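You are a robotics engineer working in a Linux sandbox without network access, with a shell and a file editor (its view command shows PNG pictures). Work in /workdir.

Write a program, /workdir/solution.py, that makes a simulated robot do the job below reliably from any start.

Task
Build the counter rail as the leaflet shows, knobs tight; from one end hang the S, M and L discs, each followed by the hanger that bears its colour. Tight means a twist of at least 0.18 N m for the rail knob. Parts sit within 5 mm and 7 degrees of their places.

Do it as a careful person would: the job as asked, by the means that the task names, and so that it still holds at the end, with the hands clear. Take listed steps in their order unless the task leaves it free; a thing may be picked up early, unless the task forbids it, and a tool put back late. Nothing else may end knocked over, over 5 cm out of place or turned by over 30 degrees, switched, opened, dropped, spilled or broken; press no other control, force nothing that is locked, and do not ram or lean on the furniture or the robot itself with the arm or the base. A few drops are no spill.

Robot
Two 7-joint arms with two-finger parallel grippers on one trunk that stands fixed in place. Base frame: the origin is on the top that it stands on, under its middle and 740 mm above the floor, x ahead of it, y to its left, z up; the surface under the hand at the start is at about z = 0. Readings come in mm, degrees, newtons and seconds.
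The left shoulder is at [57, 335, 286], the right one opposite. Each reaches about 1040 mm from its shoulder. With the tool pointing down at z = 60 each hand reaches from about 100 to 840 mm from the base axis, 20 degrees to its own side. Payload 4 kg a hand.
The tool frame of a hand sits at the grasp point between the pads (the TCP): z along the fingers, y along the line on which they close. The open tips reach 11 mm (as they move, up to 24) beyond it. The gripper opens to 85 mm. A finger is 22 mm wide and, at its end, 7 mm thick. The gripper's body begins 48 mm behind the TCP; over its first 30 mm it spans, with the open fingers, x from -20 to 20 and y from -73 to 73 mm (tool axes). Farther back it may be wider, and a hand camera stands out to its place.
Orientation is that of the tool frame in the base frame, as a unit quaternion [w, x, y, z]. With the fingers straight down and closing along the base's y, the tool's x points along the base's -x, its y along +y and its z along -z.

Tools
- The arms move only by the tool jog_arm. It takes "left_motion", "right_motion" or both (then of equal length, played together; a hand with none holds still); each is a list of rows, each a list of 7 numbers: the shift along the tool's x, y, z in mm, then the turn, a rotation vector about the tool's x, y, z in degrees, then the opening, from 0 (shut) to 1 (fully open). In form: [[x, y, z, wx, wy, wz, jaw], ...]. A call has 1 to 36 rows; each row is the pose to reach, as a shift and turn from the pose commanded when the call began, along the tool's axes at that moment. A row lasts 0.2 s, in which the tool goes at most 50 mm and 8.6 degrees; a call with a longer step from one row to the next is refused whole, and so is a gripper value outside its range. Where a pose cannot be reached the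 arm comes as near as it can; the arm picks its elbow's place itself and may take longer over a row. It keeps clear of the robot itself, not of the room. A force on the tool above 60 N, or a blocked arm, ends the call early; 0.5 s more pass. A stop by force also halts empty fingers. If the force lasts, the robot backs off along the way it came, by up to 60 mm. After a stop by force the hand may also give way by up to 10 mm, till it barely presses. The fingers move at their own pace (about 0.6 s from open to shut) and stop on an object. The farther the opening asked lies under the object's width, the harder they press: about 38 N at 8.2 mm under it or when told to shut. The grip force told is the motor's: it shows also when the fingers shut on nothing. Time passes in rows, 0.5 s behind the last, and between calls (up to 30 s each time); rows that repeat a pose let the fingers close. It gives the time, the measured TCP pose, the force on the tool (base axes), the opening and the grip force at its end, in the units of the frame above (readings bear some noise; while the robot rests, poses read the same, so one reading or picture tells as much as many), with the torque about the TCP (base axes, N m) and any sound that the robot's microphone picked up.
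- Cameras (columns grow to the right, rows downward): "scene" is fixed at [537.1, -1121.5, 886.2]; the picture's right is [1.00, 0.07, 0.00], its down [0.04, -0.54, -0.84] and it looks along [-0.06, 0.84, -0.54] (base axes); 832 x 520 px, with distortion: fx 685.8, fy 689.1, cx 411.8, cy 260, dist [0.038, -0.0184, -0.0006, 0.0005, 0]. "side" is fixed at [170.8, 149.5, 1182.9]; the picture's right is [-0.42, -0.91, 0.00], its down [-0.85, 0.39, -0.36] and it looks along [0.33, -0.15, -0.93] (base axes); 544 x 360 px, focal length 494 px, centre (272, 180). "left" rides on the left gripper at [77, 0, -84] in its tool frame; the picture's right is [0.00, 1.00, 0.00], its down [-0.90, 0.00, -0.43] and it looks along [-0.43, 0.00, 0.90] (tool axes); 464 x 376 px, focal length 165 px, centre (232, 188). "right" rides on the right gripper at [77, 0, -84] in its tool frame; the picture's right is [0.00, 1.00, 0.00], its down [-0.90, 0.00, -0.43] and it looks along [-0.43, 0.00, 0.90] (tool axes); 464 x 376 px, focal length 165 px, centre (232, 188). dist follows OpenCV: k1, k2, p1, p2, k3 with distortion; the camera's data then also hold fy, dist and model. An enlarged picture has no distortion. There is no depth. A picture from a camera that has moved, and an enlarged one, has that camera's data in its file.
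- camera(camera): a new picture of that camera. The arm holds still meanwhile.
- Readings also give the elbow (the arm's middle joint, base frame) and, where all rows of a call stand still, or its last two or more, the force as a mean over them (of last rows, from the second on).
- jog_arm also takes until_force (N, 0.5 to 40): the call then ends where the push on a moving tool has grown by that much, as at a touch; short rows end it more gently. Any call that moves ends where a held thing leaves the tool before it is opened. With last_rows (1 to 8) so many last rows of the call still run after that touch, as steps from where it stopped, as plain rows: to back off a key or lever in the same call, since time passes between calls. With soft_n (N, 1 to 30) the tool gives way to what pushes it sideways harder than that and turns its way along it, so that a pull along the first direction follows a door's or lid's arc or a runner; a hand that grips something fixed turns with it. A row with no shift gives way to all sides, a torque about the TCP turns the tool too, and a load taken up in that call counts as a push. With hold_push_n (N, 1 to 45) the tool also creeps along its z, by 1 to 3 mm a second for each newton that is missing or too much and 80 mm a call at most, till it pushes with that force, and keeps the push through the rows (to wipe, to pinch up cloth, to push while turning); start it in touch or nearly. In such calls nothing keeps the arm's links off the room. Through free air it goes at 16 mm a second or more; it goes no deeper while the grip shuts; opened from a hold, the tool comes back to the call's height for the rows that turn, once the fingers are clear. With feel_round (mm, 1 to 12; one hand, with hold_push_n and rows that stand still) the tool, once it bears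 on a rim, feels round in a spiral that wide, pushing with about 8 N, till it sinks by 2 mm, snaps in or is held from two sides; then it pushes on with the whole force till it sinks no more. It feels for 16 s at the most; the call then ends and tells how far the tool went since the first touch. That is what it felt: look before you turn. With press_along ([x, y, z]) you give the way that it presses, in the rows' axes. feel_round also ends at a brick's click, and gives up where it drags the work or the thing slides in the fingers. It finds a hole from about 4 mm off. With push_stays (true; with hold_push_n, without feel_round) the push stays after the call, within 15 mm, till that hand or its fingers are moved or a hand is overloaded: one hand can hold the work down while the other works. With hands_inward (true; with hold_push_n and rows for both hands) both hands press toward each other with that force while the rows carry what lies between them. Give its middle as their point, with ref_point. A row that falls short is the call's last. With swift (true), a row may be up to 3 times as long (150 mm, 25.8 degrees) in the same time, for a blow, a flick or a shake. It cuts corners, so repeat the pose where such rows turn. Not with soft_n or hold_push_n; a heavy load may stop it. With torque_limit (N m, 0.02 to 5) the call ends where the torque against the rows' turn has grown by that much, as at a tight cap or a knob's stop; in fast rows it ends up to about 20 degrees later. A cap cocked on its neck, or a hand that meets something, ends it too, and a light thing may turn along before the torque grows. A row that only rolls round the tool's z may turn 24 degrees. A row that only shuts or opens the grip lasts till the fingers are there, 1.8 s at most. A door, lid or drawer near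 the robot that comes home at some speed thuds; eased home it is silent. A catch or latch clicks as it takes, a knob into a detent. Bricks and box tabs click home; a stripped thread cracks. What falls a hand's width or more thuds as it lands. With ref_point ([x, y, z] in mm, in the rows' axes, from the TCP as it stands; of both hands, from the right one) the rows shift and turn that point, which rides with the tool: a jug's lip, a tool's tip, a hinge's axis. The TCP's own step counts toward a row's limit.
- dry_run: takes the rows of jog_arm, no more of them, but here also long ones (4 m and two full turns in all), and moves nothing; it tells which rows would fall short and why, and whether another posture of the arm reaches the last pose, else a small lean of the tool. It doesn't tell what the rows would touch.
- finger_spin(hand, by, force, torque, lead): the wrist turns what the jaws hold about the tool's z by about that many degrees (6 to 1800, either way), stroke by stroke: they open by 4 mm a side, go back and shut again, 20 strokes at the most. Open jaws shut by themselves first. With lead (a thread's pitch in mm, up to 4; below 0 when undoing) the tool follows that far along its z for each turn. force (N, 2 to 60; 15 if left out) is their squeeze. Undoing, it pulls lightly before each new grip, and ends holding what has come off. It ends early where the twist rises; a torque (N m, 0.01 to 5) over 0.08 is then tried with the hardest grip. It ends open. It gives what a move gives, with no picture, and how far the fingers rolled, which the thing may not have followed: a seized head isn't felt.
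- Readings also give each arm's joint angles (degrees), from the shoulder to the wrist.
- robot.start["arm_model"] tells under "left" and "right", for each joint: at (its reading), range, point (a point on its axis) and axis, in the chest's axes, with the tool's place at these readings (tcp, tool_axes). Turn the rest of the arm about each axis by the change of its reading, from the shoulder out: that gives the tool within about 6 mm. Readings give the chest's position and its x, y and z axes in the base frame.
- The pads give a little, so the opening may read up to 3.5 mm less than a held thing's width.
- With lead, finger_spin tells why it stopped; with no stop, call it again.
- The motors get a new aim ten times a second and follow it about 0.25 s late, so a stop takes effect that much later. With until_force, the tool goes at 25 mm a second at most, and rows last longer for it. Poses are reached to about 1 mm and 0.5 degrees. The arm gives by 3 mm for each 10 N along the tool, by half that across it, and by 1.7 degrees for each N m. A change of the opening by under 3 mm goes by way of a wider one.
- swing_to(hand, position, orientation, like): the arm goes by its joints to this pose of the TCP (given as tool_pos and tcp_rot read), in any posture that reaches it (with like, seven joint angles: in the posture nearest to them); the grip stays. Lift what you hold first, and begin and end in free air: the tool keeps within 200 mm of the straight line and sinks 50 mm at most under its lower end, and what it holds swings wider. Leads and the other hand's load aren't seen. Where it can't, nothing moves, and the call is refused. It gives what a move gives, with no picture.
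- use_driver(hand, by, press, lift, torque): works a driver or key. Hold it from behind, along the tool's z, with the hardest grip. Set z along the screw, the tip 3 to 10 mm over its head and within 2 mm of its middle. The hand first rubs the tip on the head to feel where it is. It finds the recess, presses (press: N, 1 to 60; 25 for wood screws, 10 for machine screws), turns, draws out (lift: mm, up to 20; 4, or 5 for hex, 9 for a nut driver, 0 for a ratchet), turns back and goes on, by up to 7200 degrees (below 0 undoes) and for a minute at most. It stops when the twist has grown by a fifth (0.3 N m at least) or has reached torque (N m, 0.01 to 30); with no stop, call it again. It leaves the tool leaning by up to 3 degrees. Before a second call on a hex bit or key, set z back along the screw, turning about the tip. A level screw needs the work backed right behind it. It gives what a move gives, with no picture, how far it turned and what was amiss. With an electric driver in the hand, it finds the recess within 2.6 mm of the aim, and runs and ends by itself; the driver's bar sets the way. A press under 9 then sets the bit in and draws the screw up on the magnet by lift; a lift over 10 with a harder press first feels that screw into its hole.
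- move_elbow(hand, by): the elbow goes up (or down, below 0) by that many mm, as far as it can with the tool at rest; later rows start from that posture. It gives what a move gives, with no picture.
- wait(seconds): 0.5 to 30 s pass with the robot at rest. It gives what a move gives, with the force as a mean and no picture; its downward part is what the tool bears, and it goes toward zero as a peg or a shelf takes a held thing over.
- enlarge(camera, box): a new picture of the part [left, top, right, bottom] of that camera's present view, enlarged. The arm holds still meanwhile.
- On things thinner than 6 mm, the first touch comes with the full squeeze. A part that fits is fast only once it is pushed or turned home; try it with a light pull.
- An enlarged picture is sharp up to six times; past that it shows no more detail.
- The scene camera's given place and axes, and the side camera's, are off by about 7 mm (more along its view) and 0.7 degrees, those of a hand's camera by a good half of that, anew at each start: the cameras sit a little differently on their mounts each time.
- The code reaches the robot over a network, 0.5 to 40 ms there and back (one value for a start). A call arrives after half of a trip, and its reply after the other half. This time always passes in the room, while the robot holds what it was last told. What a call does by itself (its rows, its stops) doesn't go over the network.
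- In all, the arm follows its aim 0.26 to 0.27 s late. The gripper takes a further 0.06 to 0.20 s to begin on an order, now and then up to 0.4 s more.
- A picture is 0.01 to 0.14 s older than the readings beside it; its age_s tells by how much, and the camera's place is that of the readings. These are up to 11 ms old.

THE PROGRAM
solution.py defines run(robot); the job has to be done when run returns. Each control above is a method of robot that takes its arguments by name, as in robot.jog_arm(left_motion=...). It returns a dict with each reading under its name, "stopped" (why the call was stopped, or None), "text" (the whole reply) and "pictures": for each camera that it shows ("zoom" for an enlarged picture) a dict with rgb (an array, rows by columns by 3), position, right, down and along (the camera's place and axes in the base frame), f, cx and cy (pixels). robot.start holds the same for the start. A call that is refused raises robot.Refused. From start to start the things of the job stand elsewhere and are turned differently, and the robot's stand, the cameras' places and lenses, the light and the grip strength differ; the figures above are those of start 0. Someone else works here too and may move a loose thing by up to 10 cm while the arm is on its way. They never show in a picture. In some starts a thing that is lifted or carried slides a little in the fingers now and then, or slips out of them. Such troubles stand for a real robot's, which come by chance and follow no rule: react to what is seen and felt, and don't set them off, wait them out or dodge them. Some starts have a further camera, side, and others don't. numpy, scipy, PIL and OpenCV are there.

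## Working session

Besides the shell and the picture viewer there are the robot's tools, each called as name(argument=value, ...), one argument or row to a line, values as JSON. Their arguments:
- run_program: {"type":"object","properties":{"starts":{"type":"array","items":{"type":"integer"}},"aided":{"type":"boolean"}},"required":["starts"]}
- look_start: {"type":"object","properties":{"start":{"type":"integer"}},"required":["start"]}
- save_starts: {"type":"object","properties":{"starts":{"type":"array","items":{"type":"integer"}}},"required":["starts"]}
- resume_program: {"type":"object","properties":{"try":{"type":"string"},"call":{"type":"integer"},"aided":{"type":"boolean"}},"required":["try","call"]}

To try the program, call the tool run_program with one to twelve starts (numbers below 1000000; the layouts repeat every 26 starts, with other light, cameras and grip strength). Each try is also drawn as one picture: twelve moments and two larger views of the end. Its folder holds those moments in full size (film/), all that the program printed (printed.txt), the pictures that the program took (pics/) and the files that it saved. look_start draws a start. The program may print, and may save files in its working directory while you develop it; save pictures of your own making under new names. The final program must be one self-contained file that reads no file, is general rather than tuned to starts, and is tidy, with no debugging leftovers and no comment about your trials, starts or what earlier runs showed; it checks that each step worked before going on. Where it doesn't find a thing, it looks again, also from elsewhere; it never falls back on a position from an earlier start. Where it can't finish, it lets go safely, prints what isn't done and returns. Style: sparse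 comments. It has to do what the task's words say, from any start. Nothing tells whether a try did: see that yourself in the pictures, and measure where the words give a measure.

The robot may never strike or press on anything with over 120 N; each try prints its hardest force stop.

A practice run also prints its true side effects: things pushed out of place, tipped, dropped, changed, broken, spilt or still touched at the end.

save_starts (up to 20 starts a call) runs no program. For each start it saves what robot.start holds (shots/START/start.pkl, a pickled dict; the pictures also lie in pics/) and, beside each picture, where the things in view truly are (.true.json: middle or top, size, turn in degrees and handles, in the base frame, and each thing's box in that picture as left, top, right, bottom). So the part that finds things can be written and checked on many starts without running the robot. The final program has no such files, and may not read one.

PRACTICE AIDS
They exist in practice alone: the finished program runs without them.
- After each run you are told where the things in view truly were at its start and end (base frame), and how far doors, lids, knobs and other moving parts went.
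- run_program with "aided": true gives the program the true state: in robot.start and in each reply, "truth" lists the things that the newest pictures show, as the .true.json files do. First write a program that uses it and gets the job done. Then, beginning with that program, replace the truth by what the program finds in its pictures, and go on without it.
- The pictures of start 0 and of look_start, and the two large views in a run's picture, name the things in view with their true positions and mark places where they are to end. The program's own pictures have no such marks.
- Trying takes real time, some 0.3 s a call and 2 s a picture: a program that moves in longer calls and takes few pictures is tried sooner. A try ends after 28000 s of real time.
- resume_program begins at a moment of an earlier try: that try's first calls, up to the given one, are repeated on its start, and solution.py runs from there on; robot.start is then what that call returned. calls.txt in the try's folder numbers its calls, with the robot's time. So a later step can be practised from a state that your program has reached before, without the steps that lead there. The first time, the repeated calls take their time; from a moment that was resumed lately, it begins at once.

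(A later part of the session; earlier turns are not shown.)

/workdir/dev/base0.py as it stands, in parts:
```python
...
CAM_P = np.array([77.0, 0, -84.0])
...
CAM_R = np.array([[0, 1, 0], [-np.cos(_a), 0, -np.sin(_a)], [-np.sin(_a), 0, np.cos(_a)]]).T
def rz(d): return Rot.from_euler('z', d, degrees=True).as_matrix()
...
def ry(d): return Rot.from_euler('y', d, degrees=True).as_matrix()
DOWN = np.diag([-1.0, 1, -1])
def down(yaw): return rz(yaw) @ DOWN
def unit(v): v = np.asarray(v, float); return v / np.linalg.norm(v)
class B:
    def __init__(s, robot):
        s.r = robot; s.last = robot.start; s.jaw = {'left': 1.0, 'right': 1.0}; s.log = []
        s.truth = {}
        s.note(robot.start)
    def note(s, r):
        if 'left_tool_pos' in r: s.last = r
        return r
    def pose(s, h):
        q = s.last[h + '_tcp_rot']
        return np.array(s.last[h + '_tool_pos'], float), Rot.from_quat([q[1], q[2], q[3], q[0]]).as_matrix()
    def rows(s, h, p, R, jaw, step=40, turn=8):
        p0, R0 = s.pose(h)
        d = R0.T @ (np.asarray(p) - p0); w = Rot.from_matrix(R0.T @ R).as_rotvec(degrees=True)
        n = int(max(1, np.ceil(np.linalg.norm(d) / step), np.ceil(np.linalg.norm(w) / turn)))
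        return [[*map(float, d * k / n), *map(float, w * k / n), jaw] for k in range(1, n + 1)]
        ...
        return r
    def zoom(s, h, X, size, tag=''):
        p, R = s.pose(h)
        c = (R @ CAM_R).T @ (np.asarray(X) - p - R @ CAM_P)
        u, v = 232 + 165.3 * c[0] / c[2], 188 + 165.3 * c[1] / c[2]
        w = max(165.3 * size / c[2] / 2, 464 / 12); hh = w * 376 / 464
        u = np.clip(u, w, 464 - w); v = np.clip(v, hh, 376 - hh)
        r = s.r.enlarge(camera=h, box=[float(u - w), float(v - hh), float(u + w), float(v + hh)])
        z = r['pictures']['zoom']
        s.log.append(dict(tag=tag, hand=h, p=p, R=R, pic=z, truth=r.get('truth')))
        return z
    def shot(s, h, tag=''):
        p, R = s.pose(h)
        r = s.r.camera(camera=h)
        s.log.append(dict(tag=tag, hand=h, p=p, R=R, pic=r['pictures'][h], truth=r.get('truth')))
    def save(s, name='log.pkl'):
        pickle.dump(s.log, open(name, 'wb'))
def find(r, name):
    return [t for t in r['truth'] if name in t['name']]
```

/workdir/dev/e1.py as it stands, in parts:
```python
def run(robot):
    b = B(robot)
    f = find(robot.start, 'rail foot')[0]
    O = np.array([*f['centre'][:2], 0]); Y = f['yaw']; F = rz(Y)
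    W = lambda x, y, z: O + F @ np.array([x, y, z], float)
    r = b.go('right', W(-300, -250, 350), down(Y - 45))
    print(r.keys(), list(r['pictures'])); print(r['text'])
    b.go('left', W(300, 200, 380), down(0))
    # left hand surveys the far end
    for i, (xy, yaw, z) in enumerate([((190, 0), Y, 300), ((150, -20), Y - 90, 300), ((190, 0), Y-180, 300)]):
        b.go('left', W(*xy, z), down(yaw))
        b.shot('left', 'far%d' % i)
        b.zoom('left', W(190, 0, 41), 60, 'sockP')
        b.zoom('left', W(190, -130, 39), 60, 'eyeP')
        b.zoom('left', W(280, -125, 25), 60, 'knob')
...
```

```bash
cd /workdir; python3 - <<'EOF'
import re
s=open('dev/base0.py').read()
a=s.index("    def rows(s, h"); b=s.index("    def zoom(s")
new='''    def path(s, h, p, R, step, turn):
        p0, R0 = s.pose(h)
        base = np.array([60.0, 330.0 if h == 'left' else -330.0])
        az = lambda q: np.degrees(np.arctan2(q[1] - base[1], q[0] - base[0]))
        y0, y1 = yaw_of(R0), yaw_of(R)
        dy = (y1 - y0 + 180) % 360 - 180
        j7 = s.last[h + '_joint angles'][6] * (-1 if h == 'left' else 1)
        dy = min((dy, dy - 360, dy + 360), key=lambda d: abs(d) + 100 * max(0, abs(j7 + d - az(p) + az(p0)) - 176))
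        T0, T1 = rz(-y0) @ R0, rz(-y1) @ R
        w = Rot.from_matrix(T1 @ T0.T).as_rotvec(degrees=True)
        n = int(max(1, np.ceil(np.linalg.norm(p - p0) / step), np.ceil((np.linalg.norm(w) + abs(dy)) / turn)))
        return [(p0 + (p - p0) * k / n, rz(y0 + dy * k / n) @ Rot.from_rotvec(w * k / n, degrees=True).as_matrix() @ T0) for k in range(1, n + 1)]
    def go(s, h, p=None, R=None, jaw=None, step=40, turn=8, hold=0, quiet=False, **kw):
        p0, R0 = s.pose(h)
        p = p0 if p is None else np.asarray(p, float); R = R0 if R is None else R
        if jaw is not None: s.jaw[h] = jaw
        path = s.path(h, p, R, step, turn)
        path += [path[-1]] * hold
        m = 36 if turn * 36 < 170 or np.linalg.norm(Rot.from_matrix(R0.T @ R).as_rotvec(degrees=True)) < 20 else int(170 // turn)
        t = time.time()
        while path:
            rows = [[*map(float, R0.T @ (q - p0)), *map(float, Rot.from_matrix(R0.T @ Q).as_rotvec(degrees=True)), s.jaw[h]] for q, Q in path[:m]]
            r = s.note(s.r.jog_arm(**{h + '_motion': rows}, **kw))
            p0, R0 = path[:m][-1]; path = path[m:]
            if r['stopped']: break
        p1, R1 = s.pose(h)
        if not quiet: print('go', h[0], np.round(s.loc(p), 1), 'err', np.round(s.F.T @ (p1 - p), 1), np.round(s.F.T @ Rot.from_matrix(R1 @ R.T).as_rotvec(degrees=True), 2), 'F', np.round(s.F.T @ r[h + '_force'], 1), 'w', r[h+'_gripper_width'], r[h+'_finger_force'], r['stopped'] or '', 't', r['t'], s.extra(r))
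        return r
    def extra(s, r):
        return ' | '.join(l for l in r['text'].split('\\n') if not l.startswith(('left', 'right', 'chest', 't:')))
    def loc(s, p): return s.F.T @ (p - s.O)
'''
s=s[:a]+new+s[b:]
s=s.replace("class B:","np.set_printoptions(suppress=True, linewidth=200)\ndef yaw_of(R):\n    M = R @ DOWN\n    return np.degrees(np.arctan2(M[1, 0] - M[0, 1], M[0, 0] + M[1, 1]))\nclass B:")
s=s.replace("s.truth = {}","s.F = np.eye(3); s.O = np.zeros(3)")
open('dev/base0.py','w').write(s)
s=open('dev/e1.py').read()
s=s.replace("    r = b.go('right', W(-300, -250, 350), down(Y - 45))\n    print(r.keys(), list(r['pictures'])); print(r['text'])","    b.O, b.F = O, F\n    r = b.go('right', W(-300, -250, 350), down(Y + 90))")
s=s.replace("down(0)","down(Y+45)")
open('dev/e1.py','w').write(s)
EOF
cat dev/base0.py dev/e1.py > solution.py; grep -h leaflet shots/*/pics/*.true.json | grep -o '{"name": "rail leaflet[^}]*}' | cut -c1-170 | sort -u
```

```text
{"name": "rail leaflet", "centre": [243.0, 179.0, 133.0], "size": [420.0, 193.0, 265.0], "yaw": 45.0, "tilt": 0, "foot_top_z": [0.0, 265.0], "box": [0, 1, 114, 164]}
{"name": "rail leaflet", "centre": [243.0, 179.0, 133.0], "size": [420.0, 193.0, 265.0], "yaw": 45.0, "tilt": 0, "foot_top_z": [0.0, 265.0], "box": [103, 5, 283, 143]}
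{"name": "rail leaflet", "centre": [243.0, 179.0, 133.0], "size": [420.0, 193.0, 265.0], "yaw": 45.0, "tilt": 0, "foot_top_z": [0.0, 265.0], "box": [330, 0, 464, 162]}
{"name": "rail leaflet", "centre": [243.0, 179.0, 133.0], "size": [420.0, 193.0, 265.0], "yaw": 45.0, "tilt": 0, "foot_top_z": [0.0, 265.0], "box": [348, 18, 557, 244]}
{"name": "rail leaflet", "centre": [245.0, 179.0, 133.0], "size": [420.0, 193.0, 265.0], "yaw": 42.0, "tilt": 0, "foot_top_z": [0.0, 265.0], "box": [0, 9, 108, 170]}
{"name": "rail leaflet", "centre": [245.0, 179.0, 133.0], "size": [420.0, 193.0, 265.0], "yaw": 42.0, "tilt": 0, "foot_top_z": [0.0, 265.0], "box": [241, 187, 426, 522]}
{"name": "rail leaflet", "centre": [245.0, 179.0, 133.0], "size": [420.0, 193.0, 265.0], "yaw": 42.0, "tilt": 0, "foot_top_z": [0.0, 265.0], "box": [341, 0, 464, 169]}
{"name": "rail leaflet", "centre": [245.0, 179.0, 133.0], "size": [420.0, 193.0, 265.0], "yaw": 42.0, "tilt": 0, "foot_top_z": [0.0, 265.0], "box": [53, 99, 257, 262]}
{"name": "rail leaflet", "centre": [268.0, 184.0, 133.0], "size": [420.0, 193.0, 265.0], "yaw": 44.0, "tilt": 0, "foot_top_z": [0.0, 265.0], "box": [0, 6, 127, 173]}
{"name": "rail leaflet", "centre": [268.0, 184.0, 133.0], "size": [420.0, 193.0, 265.0], "yaw": 44.0, "tilt": 0, "foot_top_z": [0.0, 265.0], "box": [112, 4, 289, 137]}
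{"name": "rail leaflet", "centre": [268.0, 184.0, 133.0], "size": [420.0, 193.0, 265.0], "yaw": 44.0, "tilt": 0, "foot_top_z": [0.0, 265.0], "box": [327, 0, 464, 169]}
{"name": "rail leaflet", "centre": [268.0, 184.0, 133.0], "size": [420.0, 193.0, 265.0], "yaw": 44.0, "tilt": 0, "foot_top_z": [0.0, 265.0], "box": [343, 32, 555, 257]}
{"name": "rail leaflet", "centre": [288.0, 245.0, 133.0], "size": [420.0, 193.0, 265.0], "yaw": 41.0, "tilt": 0, "foot_top_z": [0.0, 265.0], "box": [0, 0, 155, 186]}
{"name": "rail leaflet", "centre": [288.0, 245.0, 133.0], "size": [420.0, 193.0, 265.0], "yaw": 41.0, "tilt": 0, "foot_top_z": [0.0, 265.0], "box": [190, 140, 269, 274]}
{"name": "rail leaflet", "centre": [288.0, 245.0, 133.0], "size": [420.0, 193.0, 265.0], "yaw": 41.0, "tilt": 0, "foot_top_z": [0.0, 265.0], "box": [351, 0, 464, 177]}
{"name": "rail leaflet", "centre": [288.0, 245.0, 133.0], "size": [420.0, 193.0, 265.0], "yaw": 41.0, "tilt": 0, "foot_top_z": [0.0, 265.0], "box": [391, 49, 606, 298]}
{"name": "rail leaflet", "centre": [289.0, 245.0, 133.0], "size": [420.0, 193.0, 265.0], "yaw": 41.0, "tilt": 0, "foot_top_z": [0.0, 265.0], "box": [0, 0, 204, 223]}
{"name": "rail leaflet", "centre": [289.0, 245.0, 133.0], "size": [420.0, 193.0, 265.0], "yaw": 41.0, "tilt": 0, "foot_top_z": [0.0, 265.0], "box": [267, 31, 440, 191]}
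{"name": "rail leaflet", "centre": [289.0, 245.0, 133.0], "size": [420.0, 193.0, 265.0], "yaw": 41.0, "tilt": 0, "foot_top_z": [0.0, 265.0], "box": [443, 0, 464, 86]}
{"name": "rail leaflet", "centre": [289.0, 245.0, 133.0], "size": [420.0, 193.0, 265.0], "yaw": 41.0, "tilt": 0, "foot_top_z": [0.0, 265.0], "box": [48, 218, 304, 517]}
```

run_program(
  starts=[0],
  aided=true,
)

```text
start 0: the program ran to its end; ended at 49 s after 43 calls; force stops 0; side effects: none; picture: runs/006_start0/film.png
truly, at the start (base frame, mm): rail upright middle [629.0, 290.0, 117.0], turned 45.0 degrees; rail upright middle [693.0, 354.0, 117.0], turned 45.0 degrees; notched bar middle [580.0, -57.0, 29.0], turned 45.0 degrees; yellow size disc middle [774.0, 293.0, 48.0], turned 45.0 degrees; small child hanger middle [266.0, -215.0, 86.0], turned 45.0 degrees; green size disc middle [697.0, 216.0, 48.0], turned 45.0 degrees; medium child hanger middle [227.0, -254.0, 86.0], turned 45.0 degrees; red size disc middle [735.0, 255.0, 48.0], turned 45.0 degrees; large child hanger middle [304.0, -176.0, 86.0], turned 45.0 degrees; rail knob middle [774.0, 145.0, 25.0], turned 45.0 degrees; rail knob middle [838.0, 209.0, 25.0], turned 45.0 degrees; rail foot middle [488.0, 35.0, 26.0], turned 45.0 degrees; rail board middle [502.0, 21.0, 32.0], turned 45.0 degrees
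truly, at the end (base frame, mm): rail upright middle [629.0, 290.0, 117.0], turned 45.0 degrees; rail upright middle [693.0, 354.0, 117.0], turned 45.0 degrees; notched bar middle [580.0, -57.0, 29.0], turned 45.0 degrees; yellow size disc middle [774.0, 293.0, 48.0], turned 45.0 degrees; small child hanger middle [266.0, -215.0, 86.0], turned 45.0 degrees; green size disc middle [697.0, 216.0, 48.0], turned 45.0 degrees; medium child hanger middle [227.0, -254.0, 86.0], turned 45.0 degrees; red size disc middle [735.0, 255.0, 48.0], turned 45.0 degrees; large child hanger middle [304.0, -176.0, 86.0], turned 45.0 degrees; rail knob middle [774.0, 145.0, 25.0], turned 45.0 degrees; rail knob middle [838.0, 209.0, 25.0], turned 45.0 degrees; rail foot middle [488.0, 35.0, 26.0], turned 45.0 degrees; rail board middle [502.0, 21.0, 32.0], turned 45.0 degrees; rail leaflet middle [284.0, 209.0, 133.0], turned 48.0 degrees
go r [-300. -250.  350.] err [-0.4  0.6  0.6] [0.06 0.15 0.08] F [0.2 0.9 0.3] w 85.2 0.1  t 7.1 
go l [300. 200. 380.] err [1.3 0.  1.1] [-0.11  0.11 -0.08] F [0.7 0.8 0.2] w 85.2 0.2  t 15.0 
go l [190.   0. 300.] err [-3.5 -2.3 -0.3] [ 0.29 -0.49 -0.08] F [ 0.9 -0.9 -0.6] w 85.2 0.1  t 17.0 
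go l [150. -20. 300.] err [ 2.5  2.2 -1.5] [-0.11  0.57  0.18] F [-0.1 -0.3  0.4] w 85.2 0.0  t 25.1 
go l [190.   0. 300.] err [ 0.6 -0.6  0.6] [ 0.02 -0.26 -0.08] F [-0.3  0.1 -0.1] w 85.2 0.0  t 28.2 
go l [150. -20. 300.] err [-0.2  0.5 -0.1] [ 0.02 -0.26 -0.23] F [-0.1  0.   1. ] w 85.2 0.1  t 34.1 
go l [150. -20. 120.] err [-0.7  2.   2.5] [-0.02  0.26  0.03] F [ 0.1 -0.   0. ] w 85.2 0.0  t 35.6 
go l [150. -20. 350.] err [ 1.9 -0.6 -2.9] [-0.23  0.34  0.03] F [-0.4  1.1 -0.6] w 85.2 0.1  t 37.6 
go l [300. 250. 380.] err [-2.1 -2.9 -0.1] [-0.11 -0.23  0.32] F [-0.8  0.1  0.3] w 85.2 0.0  t 39.9 
go r [-100. -200.  300.] err [ 1.7 -0.4 -0.2] [0.   0.   0.08] F [-0.3 -0.1 -0.7] w 85.2 0.0  t 42.4 
go r [   0. -170.   90.] err [-0.5 -1.9  1. ] [0.   0.   0.08] F [-0.9 -0.4 -0.5] w 85.2 0.0  t 44.9 
go r [   0. -170.  300.] err [-0.4  0.4 -0.7] [-0.06 -0.15 -0.39] F [ 0.2  0.5 -0.4] w 85.2 0.1  t 47.0 
go r [-150.  -20.  300.] err [-2.4  2.7  0.7] [-0.09  0.07  0.06] F [-0.5  0.4  0.8] w 85.2 0.0  t 49.1
```

```bash
cd /workdir; ls runs/006_start0; cat > dev/mont.py <<'EOF'
import sys, pickle, numpy as np, cv2
def montage(ims, cols, path, scale=1.0):
    h=max(i.shape[0] for i in ims); w=max(i.shape[1] for i in ims)
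    rows=(len(ims)+cols-1)//cols
    M=np.zeros((rows*h,cols*w,3),np.uint8)
    for k,i in enumerate(ims): M[k//cols*h:k//cols*h+i.shape[0],k%cols*w:k%cols*w+i.shape[1]]=i
    if scale!=1: M=cv2.resize(M,None,fx=scale,fy=scale,interpolation=cv2.INTER_AREA if scale<1 else cv2.INTER_CUBIC)
    cv2.imwrite(path,M[:,:,::-1])
def label(im,t):
    im=np.ascontiguousarray(im).copy(); cv2.putText(im,t,(3,14),0,0.5,(0,0,0),3); cv2.putText(im,t,(3,14),0,0.5,(255,255,0),1); return im
if __name__=='__main__':
    L=pickle.load(open(sys.argv[1],'rb'))
    idx=eval(sys.argv[2]) if len(sys.argv)>2 else range(len(L))
    cols=int(sys.argv[3]) if len(sys.argv)>3 else 4
    sc=float(sys.argv[4]) if len(sys.argv)>4 else 1
    montage([label(L[i]['pic']['rgb'],f"{i} {L[i]['tag']}") for i in idx],cols,'pics/m.png',sc)
EOF
python3 dev/mont.py runs/006_start0/log.pkl "[0,1,2,3,4,15,16,17,18,19,20,21,22,23,24,25]" 4
```

```text
calls.txt
film
film.png
log.pkl
pics
printed.txt
solution.py
```

View /workdir/pics/m.png

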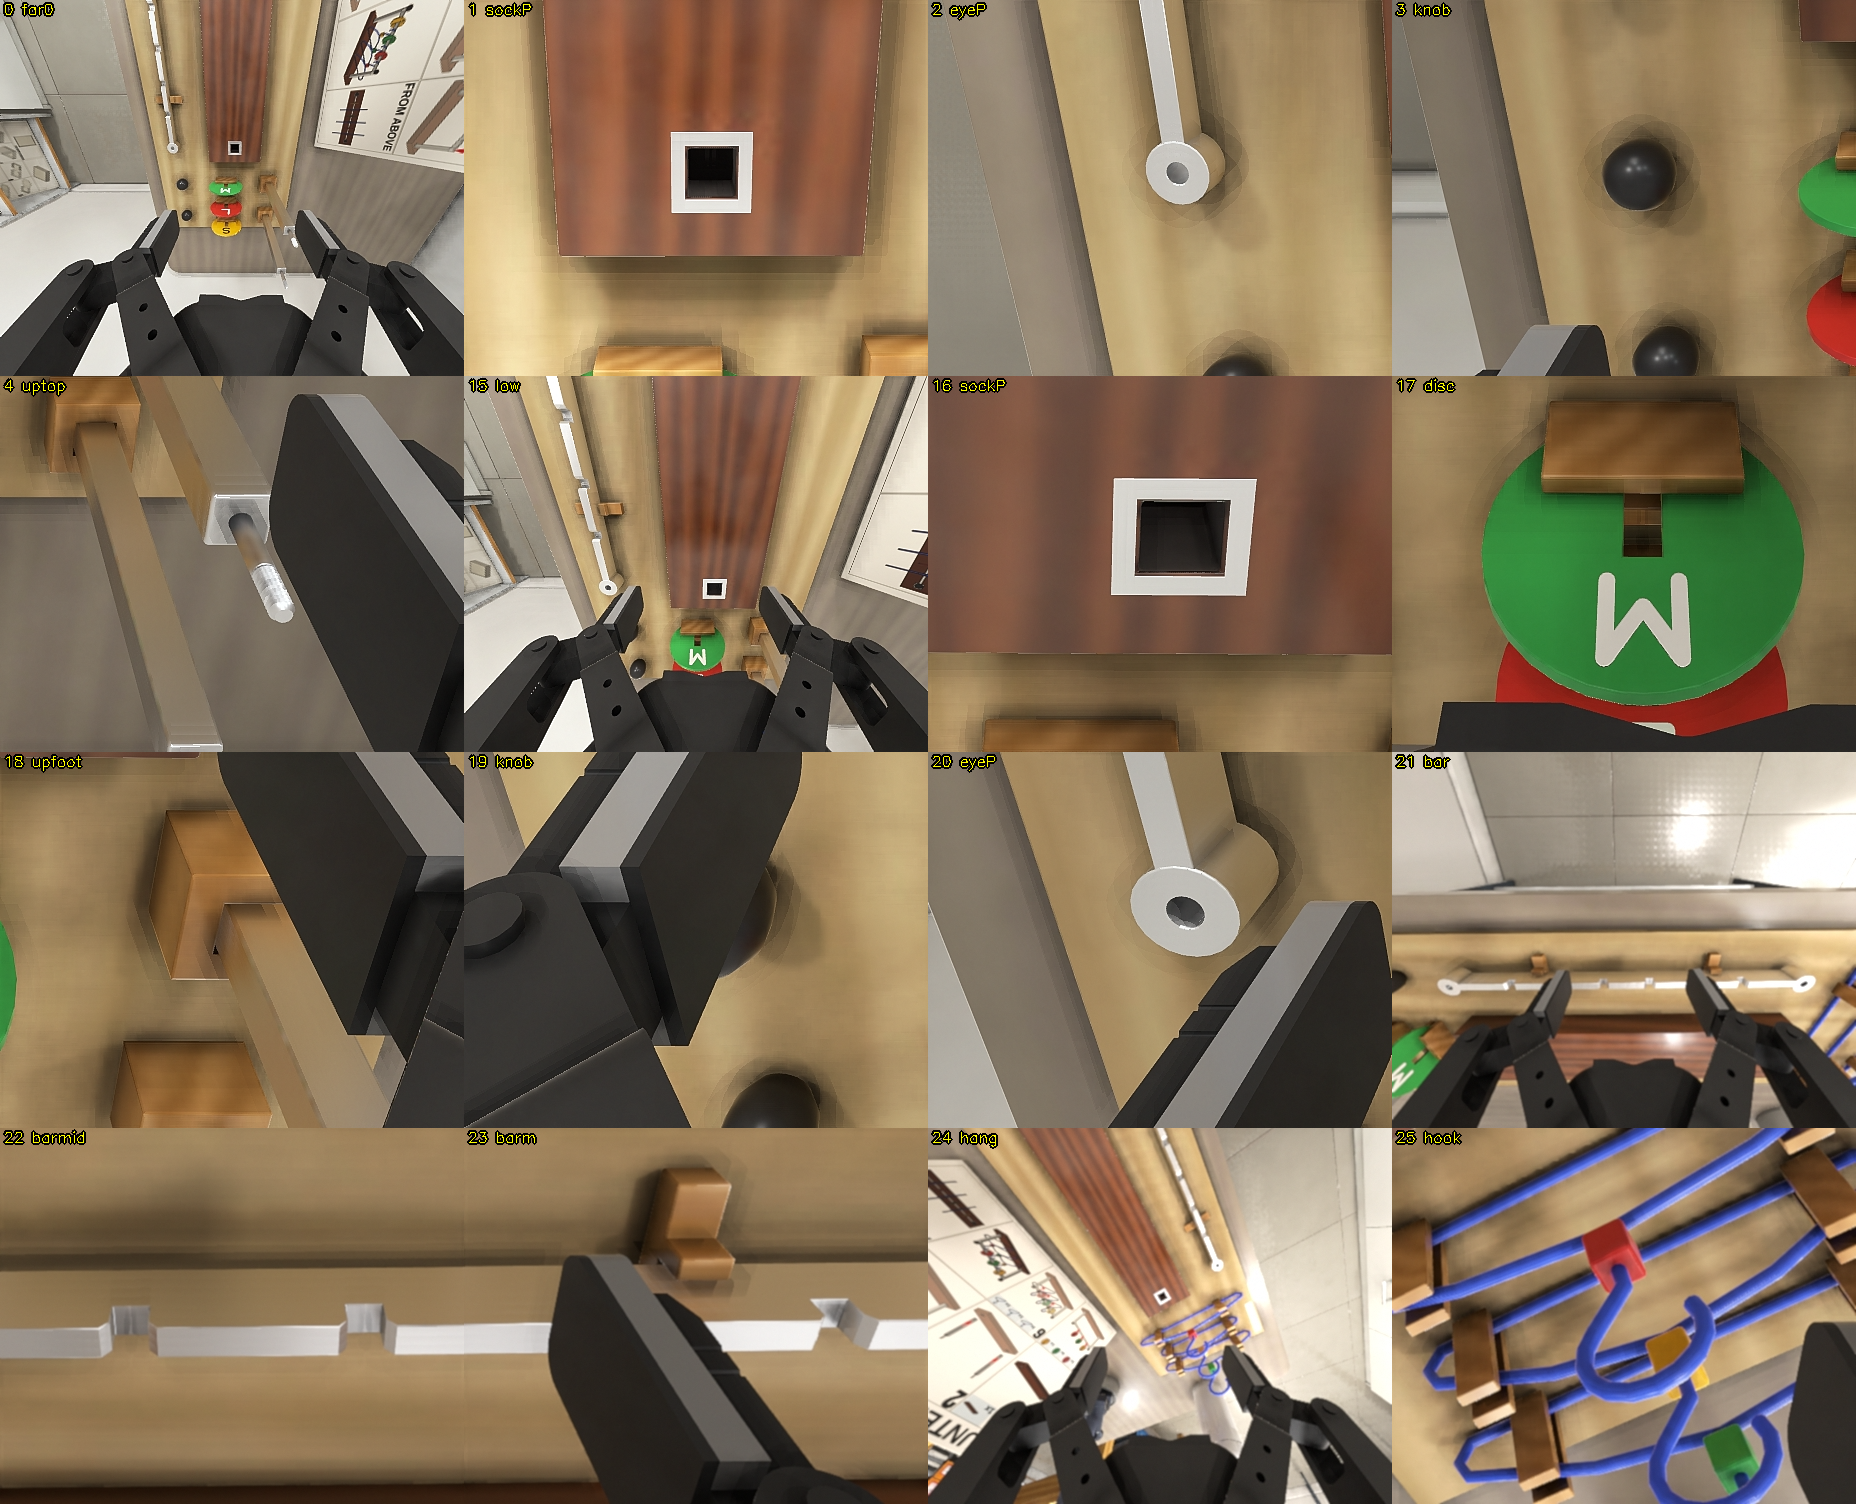

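```bash
cd /workdir; cat > dev/a1.py <<'EOF'
import pickle, numpy as np, sys
from scipy.spatial.transform import Rotation as Rot
np.set_printoptions(suppress=True, linewidth=200)
L=pickle.load(open(sys.argv[1],'rb'))
for e in L:
    z=e['pic']; C=np.array([z['right'],z['down'],z['along']]).T
    print(e['tag'],e['hand'],np.round(e['R'].T@(z['position']-e['p']),2),np.round(Rot.from_matrix(e['R'].T@C).as_rotvec(degrees=True),2),z['f'],z['cx'],z['cy'],z['age_s'])
EOF
python3 dev/a1.py runs/006_start0/log.pkl
cat > dev/e2.py <<'EOF'
def aim(cam, target, up):
    al = unit(target - cam); ri = unit(np.cross(al, up)); dn = np.cross(al, ri)
    R = np.array([ri, dn, al]).T @ CAM_R.T
    return cam - R @ CAM_P, R
def run(robot):
    b = B(robot)
    f = find(robot.start, 'rail foot')[0]
    O = np.array([*f['centre'][:2], 0]); Y = f['yaw']; F = rz(Y)
    W = lambda x, y, z: O + F @ np.array([x, y, z], float)
    b.O, b.F = O, F
    def settle(h):
        b.note(robot.wait(seconds=0.5))
    def view(h, xyz, th, tilt):
        b.go(h, W(*xyz), rz(Y + th) @ ry(-tilt) @ DOWN, hold=2)
    b.go('right', W(-150, -150, 330), down(Y + 90))
    for xyz, th, tilt in [((-190, -40, 200), 90, 0), ((-150, 0, 150), 180, 0), ((-190, 30, 300), 270, 0), ((-150, -50, 200), 135, 25), ((-150, -80, 150), 135, -15), ((-100, -100, 250), 45, 0)]:
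        view('right', xyz, th, tilt)
        b.zoom('right', W(-190, 0, 41), 40, 'sockN')
        b.zoom('right', W(190, 0, 41), 40, 'sockP')
    view('right', (-120, -20, 250), 180, 0)
    view('right', (-150, -20, 110), 180, 20)
    b.shot('right', 'hang')
    b.zoom('right', W(-280, -20, 125), 110, 'hook')
    b.zoom('right', W(-280, -20, 80), 330, 'hanger')
    b.zoom('right', W(-280, -130, 40), 110, 'hangend')
    view('right', (-120, -20, 250), 180, 0)
    view('right', (0, -250, 250), 90, 0)
    view('right', (0, -250, 50), 90, 30)
    b.shot('right', 'bar')
    b.zoom('right', W(0, -130, 30), 80, 'barmid')
    b.zoom('right', W(-105, -130, 30), 80, 'barm')
    b.zoom('right', W(-190, -130, 30), 60, 'eye')
    b.zoom('right', W(280, -125, 25), 60, 'knob')
    view('right', (0, -250, 300), 90, 0)
    view('right', (-200, -300, 350), 90, 0)
    b.go('left', W(300, 200, 380), down(Y + 45))
    for xyz, th, tilt in [((150, 0, 300), 0, 0), ((150, -30, 150), 90, 0), ((150, 0, 300), 90, 0),((200, 0, 320), 180, 0), ((150, 20, 300), 250, 0), ((130, -30, 250), 20, 25), ((150, -50, 150), 60, -15)]:
        view('left', xyz, th, tilt)
        b.zoom('left', W(-190, 0, 41), 40, 'sockN')
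        b.zoom('left', W(190, 0, 41), 40, 'sockP')
    view('left', (150, 0, 300), 0, 0)
    view('left', (200, 50, 190), 20, 25)
    b.shot('left', 'up')
    b.zoom('left', W(280, 80, 205), 50, 'stud')
    b.zoom('left', W(280, 80, 35), 50, 'holder')
    b.zoom('left', W(275, -20, 48), 110, 'disc')
    b.save()
EOF
cat dev/base0.py dev/e2.py > solution.py
```

```text
far0 left [ 77.13   0.25 -84.77] [-19.9  -19.9   88.38] 165.3 232.0 188.0 0.096
sockP left [ 77.34   0.32 -84.77] [-19.81 -19.88  88.43] 991.4 229.3 410.2 0.103
eyeP left [ 77.12   0.54 -85.06] [-19.66 -19.86  88.47] 991.4 603.5 410.8 0.109
knob left [ 76.98   0.68 -85.16] [-19.6  -19.85  88.48] 992.4 542.6 194.6 0.096
uptop left [ 76.49   1.18 -85.16] [-19.55 -19.86  88.42] 991.4 -106.5 -115.1 0.103
far1 left [ 77.47  -0.04 -85.16] [-19.95 -20.01  88.34] 165.3 232.0 188.0 0.098
sockP left [ 77.47  -0.04 -85.16] [-19.95 -20.02  88.35] 991.4 112.4 467.2 0.085
eyeP left [ 77.4    0.03 -85.16] [-19.95 -20.03  88.37] 991.1 131.3 130.7 0.092
knob left [ 77.4    0.03 -85.16] [-19.95 -20.04  88.39] 991.4 -89.1 156.5 0.098
uptop left [ 77.47   0.1  -85.16] [-19.95 -20.04  88.4 ] 991.4 -594.7 807.2 0.105
far2 left [ 76.89  -0.41 -84.86] [-20.11 -20.08  88.43] 165.3 232.0 188.0 0.09
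sockP left [ 76.89  -0.41 -84.76] [-20.11 -20.08  88.4 ] 991.4 233.5 409.6 0.096
eyeP left [ 76.89  -0.41 -84.76] [-20.11 -20.08  88.39] 991.1 -139.1 411.3 0.103
knob left [ 76.89  -0.41 -84.76] [-20.11 -20.07  88.37] 991.4 -153.3 699.8 0.1
uptop left [ 76.96  -0.48 -84.76] [-20.11 -20.07  88.35] 991.4 726.4 741.2 0.106
low left [ 77.31   0.58 -85.06] [-19.96 -19.99  88.39] 165.3 232.0 188.0 0.097
sockP left [ 77.24   0.65 -85.06] [-19.96 -19.98  88.39] 991.4 142.9 12.6 0.104
disc left [ 77.31   0.72 -85.06] [-19.95 -19.98  88.39] 969.8 240.8 -298.0 0.091
upfoot left [ 77.24   0.79 -85.06] [-19.95 -19.98  88.39] 991.4 -158.7 -259.7 0.098
knob left [ 77.24   0.79 -85.06] [-19.94 -19.98  88.39] 991.1 651.6 -242.7 0.104
eyeP left [ 77.24   0.79 -85.06] [-19.93 -19.99  88.38] 992.4 782.7 18.7 0.101
bar right [ 77.29   0.46 -84.5 ] [-20.05 -19.88  88.41] 165.3 232.0 188.0 0.082
barmid right [ 77.29   0.46 -84.5 ] [-20.05 -19.88  88.42] 844.8 234.6 -20.2 0.089
barm right [ 77.29   0.46 -84.5 ] [-20.05 -19.88  88.42] 845.7 -229.7 -21.0 0.086
hang right [ 76.75   0.42 -84.52] [-20.1  -19.96  88.31] 165.3 232.0 188.0 0.099
hook right [ 76.92   0.57 -84.32] [-20.13 -20.    88.33] 991.1 28.2 20.1 0.082
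```

run_program(
  starts=[0],
  aided=true,
)

```text
start 0: the program ran to its end; ended at 84 s after 67 calls; force stops 0; side effects: none; picture: runs/007_start0/film.png
truly, at the start (base frame, mm): rail upright middle [629.0, 290.0, 117.0], turned 45.0 degrees; rail upright middle [693.0, 354.0, 117.0], turned 45.0 degrees; notched bar middle [580.0, -57.0, 29.0], turned 45.0 degrees; yellow size disc middle [774.0, 293.0, 48.0], turned 45.0 degrees; small child hanger middle [266.0, -215.0, 86.0], turned 45.0 degrees; green size disc middle [697.0, 216.0, 48.0], turned 45.0 degrees; medium child hanger middle [227.0, -254.0, 86.0], turned 45.0 degrees; red size disc middle [735.0, 255.0, 48.0], turned 45.0 degrees; large child hanger middle [304.0, -176.0, 86.0], turned 45.0 degrees; rail knob middle [774.0, 145.0, 25.0], turned 45.0 degrees; rail knob middle [838.0, 209.0, 25.0], turned 45.0 degrees; rail foot middle [488.0, 35.0, 26.0], turned 45.0 degrees; rail board middle [502.0, 21.0, 32.0], turned 45.0 degrees
truly, at the end (base frame, mm): rail upright middle [629.0, 290.0, 117.0], turned 45.0 degrees; rail upright middle [693.0, 354.0, 117.0], turned 45.0 degrees; notched bar middle [580.0, -57.0, 29.0], turned 45.0 degrees; yellow size disc middle [774.0, 293.0, 48.0], turned 45.0 degrees; small child hanger middle [266.0, -215.0, 86.0], turned 45.0 degrees; green size disc middle [697.0, 216.0, 48.0], turned 45.0 degrees; medium child hanger middle [227.0, -254.0, 86.0], turned 45.0 degrees; red size disc middle [735.0, 255.0, 48.0], turned 45.0 degrees; large child hanger middle [304.0, -176.0, 86.0], turned 45.0 degrees; rail knob middle [774.0, 145.0, 25.0], turned 45.0 degrees; rail knob middle [838.0, 209.0, 25.0], turned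 45.0 degrees; rail foot middle [488.0, 35.0, 26.0], turned 45.0 degrees; rail board middle [502.0, 21.0, 32.0], turned 45.0 degrees; rail leaflet middle [284.0, 209.0, 133.0], turned 48.0 degrees
truly, parts that move: white sample box right side turns from 90 (shut) to 0 (open) degrees: 0 at the start, 0 to 0 on the way, 0 at the end; white sample box right front ear turns from 90 (shut) to 0 (open) degrees: -0 at the start, -0 to -0 on the way, -0 at the end; white sample box right back ear turns from 90 (shut) to 0 (open) degrees: 0 at the start, 0 to 0 on the way, 0 at the end; white sample box right lid wing turns from 90 (shut) to 0 (open) degrees: 0 at the start, 0 to 0 on the way, 0 at the end
go r [-150. -150.  330.] err [0.  0.4 0.1] [ 0.15 -0.06 -0.03] F [ 0.2  0.4 -0.4] w 85.2 0.1  t 7.0 
go r [-190.  -40.  200.] err [0.4 0.9 0.1] [-0.11 -0.04  0.23] F [-0.7  0.6 -0.8] w 85.2 0.1  t 8.9 
go r [-150.    0.  150.] err [-0.  -1.8 -0.6] [-0.12  0.3  -0.08] F [0.6 0.8 0.2] w 85.2 0.0  t 12.3 
go r [-190.   30.  300.] err [-1.7 -1.5  1.5] [ 0.07 -0.47 -0.18] F [ 0.5 -0.4 -0.2] w 85.2 0.1  t 15.8 
go r [-150.  -50.  200.] err [ 0.6  1.8 -2.3] [0.01 0.41 0.3 ] F [0.4 0.1 0.8] w 85.2 0.0  t 21.3 
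go r [-150.  -80.  150.] err [0.2 0.2 2.4] [ 0.07  0.01 -0.34] F [ 1.  -0.4  0.2] w 85.2 0.0  t 23.5 
go r [-100. -100.  250.] err [-0.2 -0.8 -0.7] [-0.23  0.    0.08] F [ 0.4 -0.7 -0.4] w 85.2 0.0  t 27.4 
go r [-120.  -20.  250.] err [-0.5 -0.9 -0.5] [ 0.23 -0.34 -0.08] F [-0.1  0.3  0. ] w 85.2 0.2  t 31.8 
go r [-150.  -20.  110.] err [-0.6  1.9  1.7] [-0.24  0.06  0.31] F [-0.1  0.1 -0.6] w 85.2 0.0  t 33.5 
go r [-120.  -20.  250.] err [ 3.6  0.6 -0.5] [-0.02  0.26 -0.08] F [-0.4  0.6 -0.5] w 85.2 0.0  t 35.4 
go r [   0. -250.  250.] err [-3.6 -3.2 -2.2] [ 0.19 -0.17 -0.13] F [ 0.8  0.1 -0.2] w 85.2 0.1  t 38.8 
go r [   0. -250.   50.] err [0.8 0.8 1.2] [0.04 0.12 0.13] F [ 0.8  1.2 -0.5] w 85.2 0.1  t 40.7 
go r [   0. -250.  300.] err [-1.4 -0.9 -1.3] [-0.06 -0.15  0.08] F [ 0.8 -0.3  0.6] w 85.2 0.0  t 43.2 
go r [-200. -300.  350.] err [ 0.6  0.5 -0.4] [-0.06 -0.15  0.08] F [0.6 0.3 1.1] w 85.2 0.0  t 45.4 
go l [300. 200. 380.] err [ 0.4 -0.6  0.5] [-0.11 -0.23  0.  ] F [ 0.3 -0.7  0. ] w 85.2 0.0  t 53.3 
go l [150.   0. 300.] err [-0.7  0.8 -1.9] [0.24 0.27 0.03] F [-0.1 -0.6  0.2] w 85.2 0.1  t 55.7 
go l [150. -30. 150.] err [ 0.8 -1.1  1.2] [ 0.04 -0.11 -0.18] F [0.6 0.4 0.4] w 85.2 0.2  t 59.1 
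go l [150.   0. 300.] err [-1.9  1.4 -0.5] [-0.15  0.06  0.23] F [-1.6  0.4  0.5] w 85.2 0.0  t 60.9 
go l [200.  -0. 320.] err [ 1.6 -0.5  0.1] [-0.11  0.04 -0.08] F [-0.2 -0.2 -0.3] w 85.2 0.0  t 64.3 
go l [150.  20. 300.] err [-2.5  0.1  0.4] [ 0.02 -0.11  0.  ] F [-0.6 -0.4 -0.3] w 85.2 0.2  t 67.1 
go l [130. -30. 250.] err [2.2 0.4 0. ] [ 0.08 -0.08 -0.02] F [ 0.6 -0.4  0.1] w 85.2 0.1  t 75.3 
go l [150. -50. 150.] err [0.  0.1 1.1] [ 0.13  0.3  -0.12] F [ 0.   1.1 -0.1] w 85.2 0.1  t 78.5 
go l [150.   0. 300.] err [ 0.3  1.5 -0.3] [ 0.02 -0.26  0.03] F [-0.3  0.4  0.3] w 85.2 0.0  t 81.5 
go l [200.  50. 190.] err [ 0.  -0.9 -1.1] [-0.6   0.1  -0.11] F [ 1.2 -0.9  0.5] w 85.2 0.0  t 83.7
```

```bash
cd /workdir; python3 dev/mont.py runs/007_start0/log.pkl "[13,14,15,17,18,19,20,36,37,38]" 4;  python3 dev/a1.py runs/007_start0/log.pkl | grep sock | cut -c1-80
```

```text
sockN right [ 77.3    0.17 -84.36] [-20.03 -19.98  88.42] 991.4 230.5 186.5 0.09
sockP right [ 77.3    0.17 -84.36] [-20.03 -19.98  88.42] 991.4 1391.3 191.9 0.1
sockN right [ 76.56   0.29 -84.3 ] [-20.08 -20.04  88.35] 991.1 241.0 90.0 0.1
sockP right [ 76.56   0.29 -84.3 ] [-20.08 -20.04  88.36] 679.4 261.4 772.5 0.10
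sockN right [ 76.19  -0.11 -84.31] [-19.85 -20.06  88.29] 991.4 232.9 334.6 0.09
sockP right [ 76.12  -0.04 -84.31] [-19.84 -20.06  88.3 ] 991.4 -817.1 340.6 0.0
sockN right [ 77.07   0.27 -84.31] [-20.1  -19.98  88.35] 992.4 256.9 375.3 0.10
sockP right [ 77.07   0.27 -84.31] [-20.1  -19.98  88.35] 539.1 756.5 613.0 0.11
sockN right [ 76.88   0.41 -84.43] [-20.06 -19.87  88.37] 991.1 348.3 -220.5 0.0
sockP right [ 76.98   0.41 -84.4 ] [-20.07 -19.86  88.37] 991.4 1391.3 1076.4 0.
sockN right [ 77.54   0.07 -84.48] [-19.89 -19.98  88.33] 991.1 -214.6 347.8 0.0
sockP right [ 77.54   0.07 -84.48] [-19.89 -19.98  88.33] 992.4 551.0 -274.2 0.0
sockN left [ 76.99   0.74 -85.03] [-19.94 -19.98  88.45] 991.4 240.7 1127.4 0.09
sockP left [ 76.92   0.82 -85.03] [-19.93 -19.98  88.44] 991.1 237.4 296.8 0.098
sockN left [ 76.73   0.03 -85.06] [-20.07 -19.96  88.47] 992.4 -928.6 128.6 0.10
sockP left [ 76.66   0.1  -85.06] [-20.07 -19.96  88.47] 991.1 405.9 125.7 0.103
sockN left [ 76.45   0.39 -84.7 ] [-20.08 -19.96  88.45] 992.4 -745.5 412.5 0.09
sockP left [ 76.45   0.39 -84.7 ] [-20.08 -19.96  88.45] 991.1 354.3 416.1 0.102
sockN left [ 76.94  -0.44 -85.26] [-20.01 -19.96  88.41] 992.4 232.9 -310.8 0.08
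sockP left [ 76.94  -0.44 -85.26] [-20.01 -19.96  88.41] 992.4 234.7 395.7 0.084
sockN left [ 77.52  -0.27 -85.12] [-20.05 -20.08  88.33] 992.4 1001.8 80.6 0.112
sockP left [ 77.61  -0.22 -85.12] [-20.04 -20.08  88.34] 991.1 98.9 401.1 0.108
sockN left [ 76.81   0.55 -84.79] [-19.9  -20.02  88.35] 180.4 210.9 205.1 0.094
sockP left [ 76.81   0.55 -84.79] [-19.9  -20.02  88.35] 991.1 205.0 484.4 0.101
sockN left [ 76.93   0.47 -85.26] [-19.99 -19.97  88.49] 992.4 -928.6 757.0 0.08
sockP left [ 76.93   0.47 -85.26] [-20.   -19.97  88.49] 992.4 276.1 -139.7 0.09
```

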